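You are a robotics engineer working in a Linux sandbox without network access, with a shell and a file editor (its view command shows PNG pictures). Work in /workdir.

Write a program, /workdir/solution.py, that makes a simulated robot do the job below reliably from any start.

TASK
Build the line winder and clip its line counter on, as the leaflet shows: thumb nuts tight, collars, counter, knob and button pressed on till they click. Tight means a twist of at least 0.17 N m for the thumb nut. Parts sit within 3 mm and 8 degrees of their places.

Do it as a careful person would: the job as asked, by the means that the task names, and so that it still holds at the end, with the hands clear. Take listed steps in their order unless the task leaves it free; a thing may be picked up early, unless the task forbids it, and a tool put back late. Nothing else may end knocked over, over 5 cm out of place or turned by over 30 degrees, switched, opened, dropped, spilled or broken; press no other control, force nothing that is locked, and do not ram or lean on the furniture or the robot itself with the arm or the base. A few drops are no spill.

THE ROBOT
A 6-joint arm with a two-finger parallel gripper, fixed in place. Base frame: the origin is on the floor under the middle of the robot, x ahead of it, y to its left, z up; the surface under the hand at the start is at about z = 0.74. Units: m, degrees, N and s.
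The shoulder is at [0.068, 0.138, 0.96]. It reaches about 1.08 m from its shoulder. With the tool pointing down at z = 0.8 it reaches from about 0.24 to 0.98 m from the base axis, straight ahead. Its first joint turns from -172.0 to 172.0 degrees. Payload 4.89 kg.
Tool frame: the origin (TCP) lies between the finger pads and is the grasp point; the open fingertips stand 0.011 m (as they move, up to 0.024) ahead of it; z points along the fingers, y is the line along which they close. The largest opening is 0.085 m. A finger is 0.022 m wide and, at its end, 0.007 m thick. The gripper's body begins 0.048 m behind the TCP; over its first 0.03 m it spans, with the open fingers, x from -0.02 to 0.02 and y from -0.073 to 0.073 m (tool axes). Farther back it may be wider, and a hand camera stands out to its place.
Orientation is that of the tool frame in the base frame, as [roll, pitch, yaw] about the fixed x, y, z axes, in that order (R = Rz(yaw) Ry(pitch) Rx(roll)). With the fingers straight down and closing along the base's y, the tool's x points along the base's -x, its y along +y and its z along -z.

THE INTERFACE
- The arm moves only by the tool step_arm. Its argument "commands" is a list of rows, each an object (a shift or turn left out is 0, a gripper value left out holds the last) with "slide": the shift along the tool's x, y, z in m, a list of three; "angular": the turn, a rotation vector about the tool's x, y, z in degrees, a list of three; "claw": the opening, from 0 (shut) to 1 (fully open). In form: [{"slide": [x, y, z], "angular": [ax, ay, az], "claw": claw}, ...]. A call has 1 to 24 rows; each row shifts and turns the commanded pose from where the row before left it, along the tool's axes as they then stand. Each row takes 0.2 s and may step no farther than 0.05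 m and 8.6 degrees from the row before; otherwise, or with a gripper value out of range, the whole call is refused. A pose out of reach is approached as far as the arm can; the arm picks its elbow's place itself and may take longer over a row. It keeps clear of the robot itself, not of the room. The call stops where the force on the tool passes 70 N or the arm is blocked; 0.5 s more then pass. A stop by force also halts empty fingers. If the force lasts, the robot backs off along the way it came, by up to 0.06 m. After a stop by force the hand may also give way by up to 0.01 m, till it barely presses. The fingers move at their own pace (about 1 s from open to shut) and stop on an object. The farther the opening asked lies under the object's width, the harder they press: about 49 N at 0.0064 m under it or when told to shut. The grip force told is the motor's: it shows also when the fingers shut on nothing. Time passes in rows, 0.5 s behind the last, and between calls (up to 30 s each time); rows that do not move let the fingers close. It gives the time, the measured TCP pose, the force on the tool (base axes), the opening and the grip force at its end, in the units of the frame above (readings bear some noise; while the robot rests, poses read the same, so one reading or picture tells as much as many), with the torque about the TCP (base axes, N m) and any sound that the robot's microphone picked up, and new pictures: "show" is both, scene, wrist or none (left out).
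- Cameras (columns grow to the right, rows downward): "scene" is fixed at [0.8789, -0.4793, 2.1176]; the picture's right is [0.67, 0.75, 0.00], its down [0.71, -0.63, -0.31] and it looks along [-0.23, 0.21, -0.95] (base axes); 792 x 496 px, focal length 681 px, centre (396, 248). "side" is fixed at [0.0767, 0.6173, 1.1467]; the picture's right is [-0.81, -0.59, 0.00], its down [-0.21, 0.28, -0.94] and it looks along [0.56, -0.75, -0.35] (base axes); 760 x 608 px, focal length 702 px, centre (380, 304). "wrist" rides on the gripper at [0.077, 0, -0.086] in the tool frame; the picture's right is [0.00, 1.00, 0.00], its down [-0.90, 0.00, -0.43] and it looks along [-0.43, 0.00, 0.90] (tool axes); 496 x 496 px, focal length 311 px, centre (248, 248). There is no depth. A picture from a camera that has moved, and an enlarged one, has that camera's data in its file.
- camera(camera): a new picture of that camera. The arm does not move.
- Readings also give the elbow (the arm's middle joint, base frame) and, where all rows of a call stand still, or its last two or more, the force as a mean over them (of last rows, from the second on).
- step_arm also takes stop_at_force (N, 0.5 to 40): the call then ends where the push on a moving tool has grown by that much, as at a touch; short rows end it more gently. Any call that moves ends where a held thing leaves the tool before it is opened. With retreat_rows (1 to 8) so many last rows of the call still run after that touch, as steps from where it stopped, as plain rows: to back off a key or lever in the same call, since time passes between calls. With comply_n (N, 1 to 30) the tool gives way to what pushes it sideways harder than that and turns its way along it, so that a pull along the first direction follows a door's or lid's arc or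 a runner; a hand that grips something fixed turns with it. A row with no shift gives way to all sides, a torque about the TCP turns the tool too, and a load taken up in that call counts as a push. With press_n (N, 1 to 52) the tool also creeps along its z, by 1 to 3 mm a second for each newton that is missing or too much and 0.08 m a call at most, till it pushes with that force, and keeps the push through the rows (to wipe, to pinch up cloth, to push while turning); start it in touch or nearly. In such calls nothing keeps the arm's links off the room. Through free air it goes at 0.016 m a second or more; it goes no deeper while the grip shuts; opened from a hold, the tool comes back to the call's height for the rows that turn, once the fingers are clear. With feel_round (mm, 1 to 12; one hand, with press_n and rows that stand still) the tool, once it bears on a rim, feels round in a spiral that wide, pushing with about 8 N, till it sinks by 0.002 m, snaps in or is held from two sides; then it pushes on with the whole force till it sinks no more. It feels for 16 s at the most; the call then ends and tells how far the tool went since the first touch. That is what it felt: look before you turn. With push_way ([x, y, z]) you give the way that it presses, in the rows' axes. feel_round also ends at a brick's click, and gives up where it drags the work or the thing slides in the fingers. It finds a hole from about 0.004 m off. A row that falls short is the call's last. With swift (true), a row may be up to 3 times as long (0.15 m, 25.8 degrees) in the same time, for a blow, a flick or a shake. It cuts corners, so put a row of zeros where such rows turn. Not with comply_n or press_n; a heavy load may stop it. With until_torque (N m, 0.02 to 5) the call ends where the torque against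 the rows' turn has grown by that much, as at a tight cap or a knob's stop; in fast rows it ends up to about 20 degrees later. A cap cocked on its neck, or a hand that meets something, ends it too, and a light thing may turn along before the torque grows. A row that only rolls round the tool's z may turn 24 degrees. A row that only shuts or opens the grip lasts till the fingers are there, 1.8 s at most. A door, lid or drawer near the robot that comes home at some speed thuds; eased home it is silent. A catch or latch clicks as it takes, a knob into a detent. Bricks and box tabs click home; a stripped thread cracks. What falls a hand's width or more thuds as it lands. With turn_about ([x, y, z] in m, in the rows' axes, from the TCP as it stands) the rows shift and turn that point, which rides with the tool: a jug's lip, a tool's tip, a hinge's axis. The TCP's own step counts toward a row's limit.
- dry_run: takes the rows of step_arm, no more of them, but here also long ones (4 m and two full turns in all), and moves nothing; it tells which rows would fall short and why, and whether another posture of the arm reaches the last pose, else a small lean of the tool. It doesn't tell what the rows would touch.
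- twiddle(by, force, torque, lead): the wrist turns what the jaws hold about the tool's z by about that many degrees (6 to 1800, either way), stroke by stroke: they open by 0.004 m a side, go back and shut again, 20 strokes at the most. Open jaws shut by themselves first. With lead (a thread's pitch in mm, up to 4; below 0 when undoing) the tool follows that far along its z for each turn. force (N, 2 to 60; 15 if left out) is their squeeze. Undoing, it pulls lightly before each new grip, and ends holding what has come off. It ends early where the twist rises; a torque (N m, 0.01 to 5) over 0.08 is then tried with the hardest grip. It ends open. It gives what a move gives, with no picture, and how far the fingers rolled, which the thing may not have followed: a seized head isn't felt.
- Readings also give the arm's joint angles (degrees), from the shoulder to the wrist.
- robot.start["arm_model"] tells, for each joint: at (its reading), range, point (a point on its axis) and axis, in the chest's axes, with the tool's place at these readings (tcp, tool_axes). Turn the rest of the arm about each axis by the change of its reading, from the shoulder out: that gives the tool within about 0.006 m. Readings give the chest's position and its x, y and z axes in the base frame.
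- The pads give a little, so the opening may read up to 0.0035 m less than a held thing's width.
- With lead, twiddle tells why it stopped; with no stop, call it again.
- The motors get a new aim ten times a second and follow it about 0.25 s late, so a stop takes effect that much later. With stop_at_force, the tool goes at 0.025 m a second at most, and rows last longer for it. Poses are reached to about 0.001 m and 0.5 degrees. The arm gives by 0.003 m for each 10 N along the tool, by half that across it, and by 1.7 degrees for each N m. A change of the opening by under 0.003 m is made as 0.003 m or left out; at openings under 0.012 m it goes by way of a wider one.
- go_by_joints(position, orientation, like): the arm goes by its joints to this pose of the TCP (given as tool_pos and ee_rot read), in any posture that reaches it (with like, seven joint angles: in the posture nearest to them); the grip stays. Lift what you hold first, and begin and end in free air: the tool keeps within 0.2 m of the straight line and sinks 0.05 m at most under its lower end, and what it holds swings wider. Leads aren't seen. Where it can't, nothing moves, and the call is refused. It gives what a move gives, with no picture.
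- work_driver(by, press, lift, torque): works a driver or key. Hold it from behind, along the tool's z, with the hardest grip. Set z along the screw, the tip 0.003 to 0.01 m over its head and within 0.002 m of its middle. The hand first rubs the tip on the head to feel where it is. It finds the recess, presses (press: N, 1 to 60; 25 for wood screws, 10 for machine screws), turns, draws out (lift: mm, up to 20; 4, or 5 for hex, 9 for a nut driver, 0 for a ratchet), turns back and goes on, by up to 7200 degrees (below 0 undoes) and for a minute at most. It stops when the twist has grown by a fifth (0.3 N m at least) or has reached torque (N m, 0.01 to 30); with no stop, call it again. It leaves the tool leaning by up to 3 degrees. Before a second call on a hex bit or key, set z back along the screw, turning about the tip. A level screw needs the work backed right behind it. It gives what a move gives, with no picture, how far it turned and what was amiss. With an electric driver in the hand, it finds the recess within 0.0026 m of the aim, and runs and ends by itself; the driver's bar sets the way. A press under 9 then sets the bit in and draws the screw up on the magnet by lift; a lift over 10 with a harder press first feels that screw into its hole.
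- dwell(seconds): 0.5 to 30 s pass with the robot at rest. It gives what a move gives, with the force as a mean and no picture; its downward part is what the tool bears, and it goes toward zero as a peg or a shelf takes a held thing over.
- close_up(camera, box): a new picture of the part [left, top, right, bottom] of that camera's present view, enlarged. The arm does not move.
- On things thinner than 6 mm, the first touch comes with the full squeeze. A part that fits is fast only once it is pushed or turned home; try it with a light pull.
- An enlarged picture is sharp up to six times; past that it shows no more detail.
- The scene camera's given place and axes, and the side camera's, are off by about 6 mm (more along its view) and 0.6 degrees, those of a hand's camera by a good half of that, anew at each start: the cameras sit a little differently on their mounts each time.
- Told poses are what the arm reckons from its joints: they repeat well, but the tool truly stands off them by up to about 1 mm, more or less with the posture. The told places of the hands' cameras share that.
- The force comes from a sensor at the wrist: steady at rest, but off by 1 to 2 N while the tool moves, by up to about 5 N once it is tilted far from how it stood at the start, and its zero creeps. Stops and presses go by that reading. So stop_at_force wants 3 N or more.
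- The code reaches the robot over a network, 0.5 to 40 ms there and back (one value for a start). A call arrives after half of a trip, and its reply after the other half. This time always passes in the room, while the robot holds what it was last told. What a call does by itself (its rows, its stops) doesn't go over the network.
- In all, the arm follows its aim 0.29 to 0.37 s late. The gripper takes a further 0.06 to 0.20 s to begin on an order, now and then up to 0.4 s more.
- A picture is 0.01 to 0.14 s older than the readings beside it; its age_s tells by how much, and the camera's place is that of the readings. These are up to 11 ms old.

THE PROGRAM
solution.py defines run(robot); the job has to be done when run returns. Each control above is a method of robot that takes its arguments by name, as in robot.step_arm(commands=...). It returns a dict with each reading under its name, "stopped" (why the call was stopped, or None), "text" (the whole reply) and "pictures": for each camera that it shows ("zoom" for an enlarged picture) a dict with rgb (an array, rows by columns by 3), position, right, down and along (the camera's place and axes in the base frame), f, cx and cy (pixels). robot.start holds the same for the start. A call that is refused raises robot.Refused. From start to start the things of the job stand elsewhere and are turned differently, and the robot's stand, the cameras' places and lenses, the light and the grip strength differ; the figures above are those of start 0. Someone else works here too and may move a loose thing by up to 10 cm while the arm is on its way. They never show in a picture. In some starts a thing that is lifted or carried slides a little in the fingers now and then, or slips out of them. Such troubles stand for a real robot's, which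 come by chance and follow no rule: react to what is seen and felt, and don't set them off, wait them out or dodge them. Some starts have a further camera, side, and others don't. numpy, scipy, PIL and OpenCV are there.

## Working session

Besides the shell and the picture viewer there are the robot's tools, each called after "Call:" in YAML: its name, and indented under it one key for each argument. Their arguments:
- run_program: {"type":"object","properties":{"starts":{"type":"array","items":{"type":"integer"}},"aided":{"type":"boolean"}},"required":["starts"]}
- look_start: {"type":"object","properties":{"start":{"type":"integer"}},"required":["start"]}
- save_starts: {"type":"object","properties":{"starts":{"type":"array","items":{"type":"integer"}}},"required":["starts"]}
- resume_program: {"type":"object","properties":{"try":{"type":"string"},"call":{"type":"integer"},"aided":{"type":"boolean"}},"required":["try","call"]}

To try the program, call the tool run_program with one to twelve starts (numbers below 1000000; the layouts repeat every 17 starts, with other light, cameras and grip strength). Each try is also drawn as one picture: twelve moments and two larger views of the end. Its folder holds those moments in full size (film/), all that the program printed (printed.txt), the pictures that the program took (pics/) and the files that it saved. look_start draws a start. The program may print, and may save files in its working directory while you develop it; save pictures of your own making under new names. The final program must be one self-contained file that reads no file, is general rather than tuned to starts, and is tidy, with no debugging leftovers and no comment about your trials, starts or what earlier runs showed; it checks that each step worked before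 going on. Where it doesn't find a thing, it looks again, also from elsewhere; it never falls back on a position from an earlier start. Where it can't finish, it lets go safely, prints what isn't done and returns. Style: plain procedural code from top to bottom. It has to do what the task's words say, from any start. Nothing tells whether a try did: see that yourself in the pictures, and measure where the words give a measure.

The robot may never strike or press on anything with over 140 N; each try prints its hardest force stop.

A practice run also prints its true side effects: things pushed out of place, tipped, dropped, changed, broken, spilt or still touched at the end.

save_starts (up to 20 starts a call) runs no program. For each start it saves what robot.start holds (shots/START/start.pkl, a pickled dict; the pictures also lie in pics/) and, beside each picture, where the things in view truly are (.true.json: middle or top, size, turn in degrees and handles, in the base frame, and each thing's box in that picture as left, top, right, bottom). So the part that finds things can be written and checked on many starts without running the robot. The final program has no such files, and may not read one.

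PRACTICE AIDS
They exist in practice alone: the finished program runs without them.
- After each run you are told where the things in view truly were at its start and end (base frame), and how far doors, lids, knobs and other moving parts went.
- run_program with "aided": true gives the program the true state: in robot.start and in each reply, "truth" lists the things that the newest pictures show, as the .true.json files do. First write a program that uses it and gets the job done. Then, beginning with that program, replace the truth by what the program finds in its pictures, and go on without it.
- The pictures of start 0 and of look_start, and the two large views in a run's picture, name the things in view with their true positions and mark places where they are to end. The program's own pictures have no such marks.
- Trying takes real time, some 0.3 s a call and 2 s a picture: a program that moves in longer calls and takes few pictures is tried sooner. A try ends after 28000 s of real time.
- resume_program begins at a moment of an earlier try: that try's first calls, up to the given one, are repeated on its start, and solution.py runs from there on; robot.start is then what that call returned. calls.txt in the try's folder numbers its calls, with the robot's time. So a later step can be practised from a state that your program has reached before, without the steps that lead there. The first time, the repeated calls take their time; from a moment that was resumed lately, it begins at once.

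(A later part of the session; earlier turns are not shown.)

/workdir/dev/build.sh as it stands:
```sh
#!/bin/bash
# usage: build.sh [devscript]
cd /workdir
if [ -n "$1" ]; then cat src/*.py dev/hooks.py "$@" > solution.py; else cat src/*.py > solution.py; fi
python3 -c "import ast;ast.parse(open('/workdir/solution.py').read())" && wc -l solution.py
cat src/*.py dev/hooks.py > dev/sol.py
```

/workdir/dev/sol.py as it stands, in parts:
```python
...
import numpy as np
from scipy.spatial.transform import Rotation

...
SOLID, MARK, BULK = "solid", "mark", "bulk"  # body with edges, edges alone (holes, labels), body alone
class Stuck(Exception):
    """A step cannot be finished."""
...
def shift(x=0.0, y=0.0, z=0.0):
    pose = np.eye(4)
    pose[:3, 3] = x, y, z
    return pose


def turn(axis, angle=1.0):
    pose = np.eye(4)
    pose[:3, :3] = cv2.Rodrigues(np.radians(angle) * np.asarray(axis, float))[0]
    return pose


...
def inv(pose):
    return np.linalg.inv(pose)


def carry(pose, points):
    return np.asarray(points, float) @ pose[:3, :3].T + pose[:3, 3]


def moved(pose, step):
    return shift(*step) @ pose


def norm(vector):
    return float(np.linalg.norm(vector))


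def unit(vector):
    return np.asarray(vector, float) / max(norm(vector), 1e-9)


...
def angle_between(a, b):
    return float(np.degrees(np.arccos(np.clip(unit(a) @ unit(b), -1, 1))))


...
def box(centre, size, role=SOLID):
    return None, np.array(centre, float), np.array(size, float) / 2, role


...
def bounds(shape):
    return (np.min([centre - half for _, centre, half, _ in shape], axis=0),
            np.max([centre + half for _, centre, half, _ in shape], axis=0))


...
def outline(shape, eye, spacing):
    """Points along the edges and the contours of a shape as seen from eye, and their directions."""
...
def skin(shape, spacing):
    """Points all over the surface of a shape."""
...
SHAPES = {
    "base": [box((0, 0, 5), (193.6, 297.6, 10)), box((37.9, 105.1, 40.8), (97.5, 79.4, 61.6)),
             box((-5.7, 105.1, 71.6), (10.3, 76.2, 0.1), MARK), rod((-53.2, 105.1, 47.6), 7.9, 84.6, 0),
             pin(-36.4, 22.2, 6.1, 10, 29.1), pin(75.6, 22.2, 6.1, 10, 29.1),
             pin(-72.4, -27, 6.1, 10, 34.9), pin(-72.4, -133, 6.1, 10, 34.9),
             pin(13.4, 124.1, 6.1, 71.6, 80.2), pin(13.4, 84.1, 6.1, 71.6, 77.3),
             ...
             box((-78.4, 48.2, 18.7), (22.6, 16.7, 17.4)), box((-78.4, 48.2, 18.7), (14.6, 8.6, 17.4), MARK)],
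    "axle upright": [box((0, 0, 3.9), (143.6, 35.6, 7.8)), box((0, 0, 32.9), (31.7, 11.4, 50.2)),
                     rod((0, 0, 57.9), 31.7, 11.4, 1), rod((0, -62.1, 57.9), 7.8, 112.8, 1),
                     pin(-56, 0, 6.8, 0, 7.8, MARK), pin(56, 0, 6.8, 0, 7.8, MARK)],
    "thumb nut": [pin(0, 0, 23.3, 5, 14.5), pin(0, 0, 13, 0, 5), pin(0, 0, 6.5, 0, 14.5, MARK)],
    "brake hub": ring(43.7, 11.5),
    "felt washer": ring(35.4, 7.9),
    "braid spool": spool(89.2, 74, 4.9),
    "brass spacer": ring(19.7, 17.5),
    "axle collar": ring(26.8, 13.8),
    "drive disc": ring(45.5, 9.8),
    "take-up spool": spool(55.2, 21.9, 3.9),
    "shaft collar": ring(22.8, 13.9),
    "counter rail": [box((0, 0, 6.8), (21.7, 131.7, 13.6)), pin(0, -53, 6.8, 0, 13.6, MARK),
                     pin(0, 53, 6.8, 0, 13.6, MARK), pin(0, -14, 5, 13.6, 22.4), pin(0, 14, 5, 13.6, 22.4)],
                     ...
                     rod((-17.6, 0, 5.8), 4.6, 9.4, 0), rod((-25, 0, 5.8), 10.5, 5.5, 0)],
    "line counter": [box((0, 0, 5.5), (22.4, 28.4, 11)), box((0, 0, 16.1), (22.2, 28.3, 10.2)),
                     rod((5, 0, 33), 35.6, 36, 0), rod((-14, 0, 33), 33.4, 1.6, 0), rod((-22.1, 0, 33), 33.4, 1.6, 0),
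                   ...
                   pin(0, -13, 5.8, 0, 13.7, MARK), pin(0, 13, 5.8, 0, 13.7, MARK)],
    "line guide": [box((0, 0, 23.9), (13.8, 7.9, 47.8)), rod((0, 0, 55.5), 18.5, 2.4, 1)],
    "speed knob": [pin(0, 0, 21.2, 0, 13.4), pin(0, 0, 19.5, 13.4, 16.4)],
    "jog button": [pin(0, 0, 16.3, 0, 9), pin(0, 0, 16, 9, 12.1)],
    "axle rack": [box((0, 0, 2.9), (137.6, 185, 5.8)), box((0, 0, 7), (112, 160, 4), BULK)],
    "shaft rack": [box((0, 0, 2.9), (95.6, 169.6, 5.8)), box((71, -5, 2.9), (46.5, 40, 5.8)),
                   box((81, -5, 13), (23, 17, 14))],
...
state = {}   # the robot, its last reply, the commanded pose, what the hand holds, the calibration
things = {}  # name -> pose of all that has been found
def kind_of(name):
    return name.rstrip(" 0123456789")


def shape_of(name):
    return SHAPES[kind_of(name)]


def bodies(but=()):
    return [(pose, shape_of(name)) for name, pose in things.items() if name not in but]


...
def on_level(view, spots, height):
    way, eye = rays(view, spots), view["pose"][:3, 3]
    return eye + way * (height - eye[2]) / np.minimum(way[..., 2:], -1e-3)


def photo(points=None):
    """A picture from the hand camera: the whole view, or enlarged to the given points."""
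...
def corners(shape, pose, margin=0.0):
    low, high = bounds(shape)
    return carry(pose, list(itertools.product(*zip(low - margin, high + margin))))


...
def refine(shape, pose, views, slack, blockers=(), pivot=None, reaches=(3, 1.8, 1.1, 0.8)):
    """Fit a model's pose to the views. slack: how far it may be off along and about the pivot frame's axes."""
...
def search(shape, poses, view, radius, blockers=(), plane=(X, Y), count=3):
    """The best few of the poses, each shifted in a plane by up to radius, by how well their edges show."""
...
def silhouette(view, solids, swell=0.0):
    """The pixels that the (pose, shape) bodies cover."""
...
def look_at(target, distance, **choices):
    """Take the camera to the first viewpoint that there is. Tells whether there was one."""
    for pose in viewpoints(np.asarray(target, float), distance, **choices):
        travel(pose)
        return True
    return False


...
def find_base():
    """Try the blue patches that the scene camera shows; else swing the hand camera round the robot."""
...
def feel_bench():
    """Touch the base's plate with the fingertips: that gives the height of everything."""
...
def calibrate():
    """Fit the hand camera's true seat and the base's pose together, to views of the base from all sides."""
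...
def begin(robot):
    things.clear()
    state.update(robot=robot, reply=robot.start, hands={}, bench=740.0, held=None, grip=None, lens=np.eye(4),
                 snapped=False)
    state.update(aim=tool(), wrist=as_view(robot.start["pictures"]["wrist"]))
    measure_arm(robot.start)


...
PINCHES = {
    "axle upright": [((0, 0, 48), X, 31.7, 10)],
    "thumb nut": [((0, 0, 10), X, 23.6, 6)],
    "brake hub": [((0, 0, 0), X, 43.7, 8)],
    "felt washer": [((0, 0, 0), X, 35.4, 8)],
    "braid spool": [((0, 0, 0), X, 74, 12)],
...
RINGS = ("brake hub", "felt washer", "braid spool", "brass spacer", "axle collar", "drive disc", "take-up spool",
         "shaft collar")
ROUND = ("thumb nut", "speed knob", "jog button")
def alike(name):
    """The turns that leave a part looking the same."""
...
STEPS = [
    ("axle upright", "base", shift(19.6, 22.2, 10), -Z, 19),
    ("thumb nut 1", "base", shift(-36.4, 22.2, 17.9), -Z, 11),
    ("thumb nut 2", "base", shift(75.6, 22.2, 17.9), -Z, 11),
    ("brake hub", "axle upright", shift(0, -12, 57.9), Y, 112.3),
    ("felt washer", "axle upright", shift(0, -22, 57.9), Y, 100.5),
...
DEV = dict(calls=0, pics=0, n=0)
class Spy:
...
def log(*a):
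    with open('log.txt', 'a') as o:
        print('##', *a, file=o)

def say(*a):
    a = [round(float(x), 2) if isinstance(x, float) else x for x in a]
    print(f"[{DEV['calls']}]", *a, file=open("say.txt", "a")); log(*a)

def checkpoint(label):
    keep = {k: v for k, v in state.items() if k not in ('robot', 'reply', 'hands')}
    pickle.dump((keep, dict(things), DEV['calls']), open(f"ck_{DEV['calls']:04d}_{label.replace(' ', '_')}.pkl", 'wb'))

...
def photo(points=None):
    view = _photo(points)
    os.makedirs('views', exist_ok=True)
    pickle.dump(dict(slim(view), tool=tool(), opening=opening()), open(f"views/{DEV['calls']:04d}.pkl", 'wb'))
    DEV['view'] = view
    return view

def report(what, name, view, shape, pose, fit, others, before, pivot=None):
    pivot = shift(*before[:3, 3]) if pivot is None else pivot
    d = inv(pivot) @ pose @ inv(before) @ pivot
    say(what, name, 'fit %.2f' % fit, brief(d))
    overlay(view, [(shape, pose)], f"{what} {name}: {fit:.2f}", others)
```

View /workdir/m0.png

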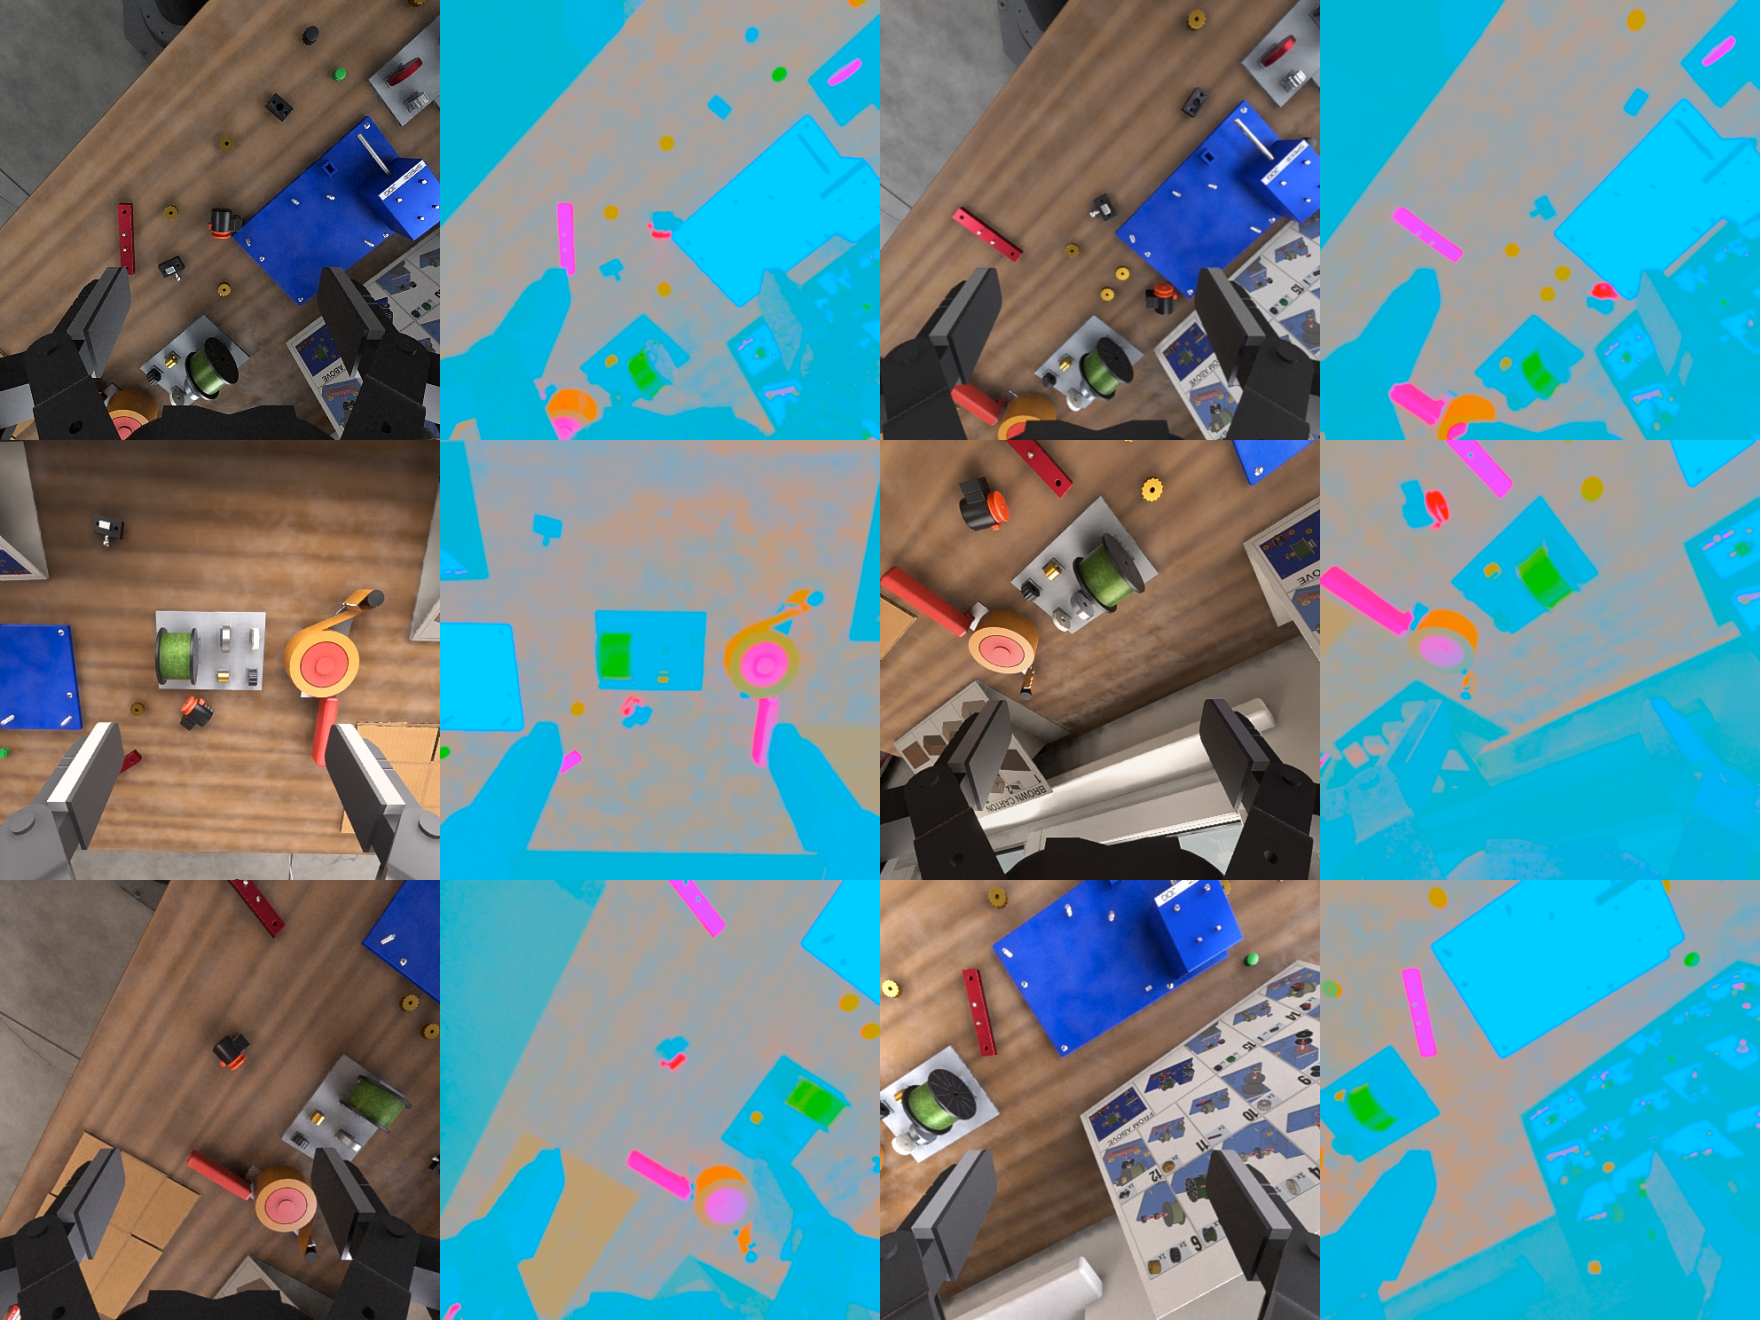

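```bash
cd /workdir; cat > src/f_survey.py <<'E'
# ---------------------------------------------------------------- finding the parts

# Tints as (log red/green, log blue/green), and the tints of the parts that are not just grey, black or white.
TINTS = {"wood": (0.25, -0.23), "grey": (0, 0), "brass": (0.25, -0.7), "green": (-0.3, -0.5), "red": (0.75, -0.15),
         "blue": (-0.4, 0.5)}
COLOURS = {"axle upright": ("blue",), "thumb nut": ("brass",), "brass spacer": ("brass",), "jog button": ("green",),
           "braid spool": ("green", "grey"), "counter rail": ("red",), "drive disc": ("red",),
           "line counter": ("grey", "red")}
RACKED = {
    "axle rack": {"braid spool": shift(2.85, 47.3, 49.7), "brake hub": shift(26.95, -26.6, 27.5),
                  "felt washer": shift(26.95, -74.6, 23.6), "brass spacer": shift(-41.05, -23.6, 15.5),
                  "axle collar": shift(-40.95, -73.6, 18.8)},
    "shaft rack": {"drive disc": shift(-23.95, -51.9, 28.5) @ turn(Z, -90), "line guide": shift(80.95, -4.95, 6),
                   "take-up spool": shift(5.75, 41, 32.9) @ turn(Z, -90),
                   "shaft collar": shift(27.65, -52.2, 17.3) @ turn(Z, -90)},
}
STOPS = [(-190, 230), (120, 230), (120, -90), (-190, -90), (-190, -410), (120, -410)]  # round the base


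def coloured(view, *names):
    """The pixels that are nearest to one of the named tints."""
    if "colours" not in view:
        tones = np.log(cv2.GaussianBlur(view["rgb"], (0, 0), 1.1) + 6)
        tints = tones[..., ::2] - tones[..., 1:2]
        view["colours"] = np.argmin([np.linalg.norm(tints - tint, axis=2) for tint in TINTS.values()], axis=0)
    return np.isin(view["colours"], [list(TINTS).index(name) for name in names])


def bare(view):
    """The pixels that show the bare bench or the base's blue."""
    return coloured(view, "wood") | coloured(view, "blue") & silhouette(view, [(things["base"], SHAPES["base"])], 2)


def explained(view):
    """The pixels of the hand and of the things that are known."""
    fittings = [(things["base"], SHAPES["base"][3:-2] + [box((-5.7, 105.1, 71.6), (10.3, 76.2, 0.1))])]
    return silhouette(view, bodies(("base",)) + fittings, 1.5) | silhouette(view, view["hand"], 3)


def find_leaflet():
    """The leaflet stands behind the base, in the hand's way: fit it to the outline of what is not bench there."""
    if not look_at(carry(things["base"], (150, -20, 0)), 560, rolls=(163, -163, 135, -135, 90, -90), slants=(15, 30)):
        raise Stuck("no view behind the base")
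    view = photo()
    strange = ~(coloured(view, "wood") | silhouette(view, bodies(), 10))
    view = dict(view, tones=cv2.GaussianBlur(np.dstack([strange] * 3).astype(np.float32), (0, 0), 1), grain=0.01)
    guesses = [things["base"] @ shift(170, y, 0) @ turn(Z, yaw) @ turn(Y, 29) for y in (-150, 0, 150) for yaw in range(-24, 25, 2)]
    found = [refine(SHAPES["leaflet"], guess, [view], (15, 15, 0.1, 0.1, 0.1, 3), reaches=(14, 9, 6))
             for guess in search(SHAPES["leaflet"], guesses, view, 100, count=4)]
    pose, fit = max(found, key=lambda one: one[1])
    report("leaflet", "", view, SHAPES["leaflet"], pose, fit, [], things["base"], things["base"])
    things["leaflet"] = pose


def model_of(name):
    """A thing's shape; a rack's includes the parts that it holds."""
    shape = list(shape_of(name))
    for part, pose in RACKED.get(name, {}).items():
        for axis, centre, half, role in SHAPES[part]:
            turned = np.abs(pose[:3, :3])
            shape.append((axis and int(turned[:, axis].argmax()), carry(pose, centre), turned @ half, role))
    return shape


def resting(name):
    """The ways in which a thing can rest on a flat top, with its middle over the origin; its own way up first."""
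    shape = [body for body in model_of(name) if body[3] != MARK]
    points = skin(shape, 4 if name not in RACKED else 40)
    middle = np.average([centre for _, centre, _, _ in shape], axis=0, weights=[half.prod() for _, _, half, _ in shape])
    downs = [-Z]
    if name not in RACKED:
        faces = ConvexHull(points - middle).equations
        for face in sorted(faces, key=lambda face: -face[3]):
            stable = (faces[:, :3] @ (-face[3] * face[:3]) + faces[:, 3]).max() < 0.01
            if stable and all(angle_between(same[:3, :3] @ face[:3], down) > 25 for same in alike(name) for down in downs):
                downs.append(face[:3])
    poses = []
    for down in downs:
        pose = turn(unit(np.cross(down, -Z) + 1e-6 * X), angle_between(down, -Z))
        low, high = carry(pose, points).min(0), carry(pose, points).max(0)
        poses.append((moved(pose, -np.r_[(low + high)[:2] / 2, low[2]]), high - low))
    return poses


def likeness(view, name, pose):
    """How well a thing at a pose accounts for the colours in and round its outline."""
    solid, seen = [(pose, model_of(name))], ~explained(view)
    inside, around = silhouette(view, solid) & seen, silhouette(view, solid, 7) & seen
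    own = coloured(view, *COLOURS.get(kind_of(name), ("grey",)))
    covered = ~bare(view)
    if (inside & own).sum() < 0.3 * max(inside.sum(), 1):
        return 0.0
    return (inside & covered).sum() / (inside | around & covered & own).sum()


def ground(place):
    """The height of the bench, or of the base's plate, at a place."""
    x, y, _ = carry(inv(things["base"]), place)
    return state["bench"] + 10 * (abs(x) < 97 and abs(y) < 149)


def identify(whole, patch, names):
    """Enlarge a patch of a picture and fit each of the named things to it. Gives (score, name, pose) of the best."""
    spots = np.argwhere(patch)[:, ::-1]
    outskirts = on_level(whole, cv2.convexHull(spots.astype(np.int32))[:, 0], state["bench"])
    middle = (spots.min(0) + spots.max(0)) / 2
    level, extent = ground(outskirts.mean(0)), norm(np.ptp(outskirts, axis=0))
    view = photo(corners([box((0, 0, 0), np.ptp(outskirts, axis=0))], shift(*(outskirts.min(0) + outskirts.max(0)) / 2), 12))
    best, others = (0.0, None, None), bodies()
    for name in names:
        shape = model_of(name)
        for number, (rest, size) in enumerate(resting(name)):
            place = np.r_[on_level(whole, middle, level + min(size[2] / 2, 20))[:2], level]
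            spins = abs(rest[2, 1 if name in RINGS else 2]) > 0.99 and (name in RINGS or kind_of(name) in ROUND)
            yaws = [0] if spins else np.arange(0, 360, np.clip(600 / norm(size), 3, 12))
            radius = 6 + 0.1 * extent + 0.5 * abs(extent - norm(size))
            tilt = 1.5 if number else 0.1
            for guess in search(shape, [shift(*place) @ turn(Z, yaw) @ rest for yaw in yaws], view, radius, others, count=2):
                pose, fit = refine(shape, guess, [view], (5, 5, 0.2, tilt, tilt, 6), others, reaches=(6, 4, 2.5, 1.5, 1))
                score = fit * likeness(view, name, pose) ** 2 * (0.9 if number else 1)
                say("      try", name, number, round(fit, 2), round(score, 2))
                best = max(best, (score, name, pose), key=lambda one: one[0])
    if best[1]:
        report("identify", best[1], view, model_of(best[1]), best[2], best[0], others, things["base"], things["base"])
    return best


def missing():
    """The things that have not been found, one of each kind."""
    racks = [rack for rack in RACKED if rack not in things]
    names = [step[0] for step in STEPS if step[0] not in things and not any(step[0] in RACKED[rack] for rack in racks)]
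    return racks + list({kind_of(name): name for name in reversed(names)}.values())


def patches(view):
    """What the picture shows besides the bench and the known things: (pixels, area), the largest first."""
    covered = explained(view)
    strange = cv2.morphologyEx((~bare(view) & ~covered).astype(np.uint8), cv2.MORPH_OPEN, np.ones((4, 4)))
    count, labels = cv2.connectedComponents(strange)
    fringe = cv2.dilate(silhouette(view, view["hand"], 3).astype(np.uint8), np.ones((5, 5))) > 0
    fringe[[0, 1, -2, -1]] = fringe[:, [0, 1, -2, -1]] = True
    found = []
    for label in range(1, count):
        patch = labels == label
        place = on_level(view, np.argwhere(patch).mean(0)[::-1], state["bench"])
        sight = place - view["pose"][:3, 3]
        if not (patch & fringe).any() and angle_between(sight, -Z) < 50 and norm((place - things["base"][:3, 3])[:2]) < 650:
            depth = sight @ view["pose"][:3, 2]
            found.append((patch, patch.sum() * (depth / view["f"]) ** 2 * depth / norm(sight)))
    return sorted(found, key=lambda one: -one[1])


def review():
    """Take a picture from where the hand is; forget loose parts that are gone, and note those that are found."""
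    view = photo()
    for name in [step[0] for step in STEPS if step[0] in things and step[0] not in state["mounted"]]:
        own = silhouette(view, [(things[name], shape_of(name))])
        if own.sum() > 30 and (own & bare(view)).sum() > 0.6 * own.sum():
            say("gone", name)
            del things[name]
    tried = np.zeros(view["rgb"].shape[:2], bool)
    while fresh := [one for one in patches(view) if (one[0] & tried).sum() < 0.8 * one[0].sum() or False]:
        patch, area = fresh[0]
        names = []
        for name in missing():
            sides = np.sort(np.subtract(*bounds(model_of(name))[::-1]))
            share = (patch & coloured(view, *COLOURS.get(kind_of(name), ("grey",)))).sum() / patch.sum()
            if share > 0.25 and 0.2 * sides[0] * sides[1] < area < 2.2 * sides[1] * sides[2]:
                names.append(name)
        score, name, pose = identify(view, patch, names) if names else (0, None, None)
        if score > 0.35:
            things[name] = pose
            things.update({part: pose @ place for part, place in RACKED.get(name, {}).items()})
        else:
            tried |= patch
    return view


def survey():
    """Look all round the base, and note the parts and whatever else stands there."""
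    views = []
    for x, y in STOPS:
        if look_at(carry(things["base"], (x, y, 0)), 480, slants=(5, 20, 35)):
            views.append(review())
    return views


E
sed -i 's/^from scipy.spatial.transform import Rotation/from scipy.spatial import ConvexHull\nfrom scipy.spatial.transform import Rotation/' src/a_geometry.py
sed -i 's/                 snapped=False)/                 snapped=False, mounted=set())/' src/e_base.py
cat > dev/x6.py <<'E'
def run(robot):
    robot = Spy(robot); begin(robot); t0 = _time.process_time()
    find_base(); find_leaflet(); feel_bench(); calibrate(); checkpoint('cal')
    survey(); checkpoint('survey')
    print('missing', missing(), 'cpu', round(_time.process_time() - t0), 'pics', DEV['pics'])
E
dev/build.sh dev/x6.py; cd dev; python3 -c "
from sol import *
import time
for n in list(PINCHES)+list(RACKED):
    t=time.time(); r=resting(n); print(n,[ (np.round(-p[2,:3],2).tolist(), round(s[2])) for p,s in r], round(time.time()-t,2))
"
```

```text
1457 solution.py
axle upright [([-0.0, -0.0, -1.0], 74), ([-0.0, 0.98, 0.18], 126), ([-0.0, -0.47, -0.88], 76), ([0.71, -0.0, 0.7], 108), ([-0.71, -0.0, 0.7], 108)] 0.0
thumb nut [([-0.0, -0.0, -1.0], 14), ([-0.0, -0.0, 1.0], 15), ([-0.16, -0.67, -0.73], 23), ([-0.99, -0.16, -0.0], 23)] 0.06
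brake hub [([-0.0, -0.0, -1.0], 44), ([-0.0, -1.0, -0.0], 12)] 0.2
felt washer [([-0.0, -0.0, -1.0], 35), ([-0.0, -1.0, -0.0], 8)] 0.15
braid spool [([-0.0, -0.0, -1.0], 89), ([-0.0, -1.0, -0.0], 54)] 0.41
brass spacer [([-0.0, -0.0, -1.0], 19), ([-0.0, -1.0, -0.0], 18)] 0.09
axle collar [([-0.0, -0.0, -1.0], 27), ([-0.0, -1.0, -0.0], 14)] 0.13
drive disc [([-0.0, -0.0, -1.0], 45), ([-0.0, -1.0, -0.0], 10)] 0.21
take-up spool [([-0.0, -0.0, -1.0], 55), ([-0.0, -1.0, -0.0], 54)] 0.25
shaft collar [([-0.0, -0.0, -1.0], 23), ([-0.0, -1.0, -0.0], 14)] 0.1
counter rail [([-0.0, -0.0, -1.0], 22), ([-1.0, -0.0, -0.0], 22), ([1.0, -0.0, -0.0], 22), ([-0.73, -0.0, 0.69], 25), ([0.73, -0.0, 0.69], 25), ([-0.0, -0.0, 1.0], 22), ([-0.0, 1.0, -0.0], 132), ([-0.0, -1.0, -0.0], 132)] 0.0
counter shoe [([-0.0, -0.0, -1.0], 21), ([0.77, -0.0, 0.64], 38), ([1.0, -0.0, -0.0], 41), ([-0.0, -0.0, 1.0], 21), ([-0.0, 0.59, 0.81], 34), ([-0.0, -0.59, 0.81], 34), ([-0.0, 1.0, -0.0], 42), ([-0.0, -1.0, -0.0], 42), ([-0.73, -0.68, 0.0], 47), ([-0.73, 0.68, -0.0], 47), ([-1.0, -0.0, -0.0], 41)] 0.0
line counter [([-0.0, -0.0, -1.0], 56), ([-0.0, 0.99, -0.11], 36), ([-0.0, -0.99, -0.11], 36), ([1.0, -0.0, -0.09], 49), ([-1.0, -0.0, -0.08], 49), ([0.79, -0.0, -0.61], 57), ([0.17, -0.0, 0.98], 57), ([0.72, -0.58, -0.38], 57), ([0.72, 0.58, -0.38], 57), ([-0.81, -0.0, -0.58], 57), ([-0.8, -0.45, -0.39], 57), ([-0.8, 0.45, -0.39], 57), ([-0.44, -0.0, 0.9], 60)] 0.01
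tool block [([-0.0, -0.0, -1.0], 14), ([-0.0, -0.0, 1.0], 14), ([1.0, -0.0, -0.0], 24), ([-0.0, -1.0, -0.0], 38)] 0.0
line guide [([-0.0, -0.0, -1.0], 65), ([-0.0, -1.0, -0.0], 8), ([1.0, -0.0, -0.04], 18), ([-0.0, -0.0, 1.0], 65)] 0.0
speed knob [([-0.0, -0.0, -1.0], 16), ([-0.0, -0.0, 1.0], 16), ([-0.99, -0.16, 0.0], 21)] 0.04
jog button [([-0.0, -0.0, -1.0], 12), ([-0.0, -0.0, 1.0], 12), ([-1.0, -0.0, -0.0], 16)] 0.04
axle rack [([-0.0, -0.0, -1.0], 92)] 0.0
shaft rack [([-0.0, -0.0, -1.0], 68)] 0.0
```

```bash
cd /workdir; python3 - <<'E'
import re
p='src/f_survey.py'; s=open(p).read()
s=s.replace("""            shape.append((axis and int(turned[:, axis].argmax()), carry(pose, centre), turned @ half, role))""",
"""            shape.append((None if axis is None else turned[:, axis].argmax(), carry(pose, centre), turned @ half, role))""")
s=s.replace("""        faces = ConvexHull(points - middle).equations
        for face in sorted(faces, key=lambda face: -face[3]):
            stable = (faces[:, :3] @ (-face[3] * face[:3]) + faces[:, 3]).max() < 0.01
            if stable and all(angle_between(same[:3, :3] @ face[:3], down) > 25 for same in alike(name) for down in downs):
                downs.append(face[:3])
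""","""        tips = [turn(axis, angle)[:3, :3] for axis in (X, Y, Z) for angle in (-12, 12)]
        for *face, depth in sorted(ConvexHull(points - middle).equations, key=lambda face: -face[3]):
            stable = min(((points - middle) @ tip @ face).max() for tip in tips) > -depth - 0.1
            if stable and all(angle_between(same[:3, :3] @ face, down) > 25 for same in alike(name) for down in downs):
                downs.append(np.array(face))
""")
s=s.replace(" or False]","]")
open(p,'w').write(s)
E
dev/build.sh dev/x6.py; cd dev; python3 -c "
from sol import *
import time
for n in list(PINCHES)+list(RACKED):
    t=time.time(); r=resting(n); print(n,[ (np.round(-p[2,:3]+0,2).tolist(), round(s[2])) for p,s in r], round(time.time()-t,2))
" | sed 's/-0\.0,/0,/g; s/-0\.0\]/0]/g'
```

```text
1457 solution.py
axle upright [([0.0, 0.0, -1.0], 74), ([0.0, 0.98, 0.18], 126), ([0.71, 0, 0.7], 108), ([-0.71, 0, 0.7], 108), ([-0.57, 0.48, 0.66], 105), ([0.57, 0.48, 0.66], 105), ([0.83, -0.56, 0], 139), ([-0.83, -0.56, 0], 139)] 0.01
thumb nut [([0.0, 0.0, -1.0], 14), ([0.0, 0, 1.0], 15), ([-0.16, -0.67, -0.73], 23), ([-0.99, -0.16, 0], 23)] 0.07
brake hub [([0.0, 0.0, -1.0], 44), ([0.0, -1.0, 0], 12)] 0.21
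felt washer [([0.0, 0.0, -1.0], 35), ([0.0, -1.0, 0], 8)] 0.17
braid spool [([0.0, 0.0, -1.0], 89), ([0.0, -1.0, 0], 54)] 0.46
brass spacer [([0.0, 0.0, -1.0], 19), ([0.0, -1.0, 0], 18)] 0.09
axle collar [([0.0, 0.0, -1.0], 27), ([0.0, -1.0, 0], 14)] 0.12
drive disc [([0.0, 0.0, -1.0], 45), ([0.0, -1.0, 0], 10)] 0.22
take-up spool [([0.0, 0.0, -1.0], 55), ([0.0, -1.0, 0], 54)] 0.27
shaft collar [([0.0, 0.0, -1.0], 23), ([0.0, -1.0, 0], 14)] 0.11
counter rail [([0.0, 0.0, -1.0], 22), ([-1.0, 0, 0], 22), ([1.0, 0, 0], 22), ([-0.73, 0, 0.69], 25), ([0.73, 0, 0.69], 25), ([0.0, 0, 1.0], 22), ([0.0, 1.0, 0], 132), ([0.0, -1.0, 0], 132)] 0.01
counter shoe [([0.0, 0.0, -1.0], 21), ([0.77, 0, 0.64], 38), ([1.0, 0, 0], 41), ([0.0, 0, 1.0], 21), ([0.0, 0.59, 0.81], 34), ([0.0, -0.59, 0.81], 34), ([0.0, 1.0, 0], 42), ([0.0, -1.0, 0], 42), ([-0.73, -0.68, 0.0], 47), ([-0.73, 0.68, 0], 47), ([-1.0, 0, 0], 41)] 0.01
line counter [([0.0, 0.0, -1.0], 56), ([0.0, 0.99, -0.11], 36), ([0.0, -0.99, -0.11], 36), ([1.0, 0, -0.09], 49), ([-1.0, 0, -0.08], 49), ([0.79, 0, -0.61], 57), ([0.17, 0, 0.98], 57), ([0.72, -0.58, -0.38], 57), ([0.72, 0.58, -0.38], 57), ([-0.81, 0, -0.58], 57), ([-0.75, -0.55, -0.36], 57), ([-0.75, 0.55, -0.36], 57)] 0.03
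tool block [([0.0, 0.0, -1.0], 14), ([0.0, 0, 1.0], 14), ([1.0, 0, 0], 24), ([0.0, -1.0, 0], 38)] 0.0
line guide [([0.0, 0.0, -1.0], 65), ([0.0, -1.0, 0], 8), ([1.0, 0, -0.04], 18)] 0.0
speed knob [([0.0, 0.0, -1.0], 16), ([0.0, 0, 1.0], 16), ([-0.99, -0.16, 0.0], 21)] 0.05
jog button [([0.0, 0.0, -1.0], 12), ([0.0, 0, 1.0], 12), ([-1.0, 0, 0], 16)] 0.06
axle rack [([0.0, 0.0, -1.0], 92)] 0.0
shaft rack [([0.0, 0.0, -1.0], 68)] 0.0
```

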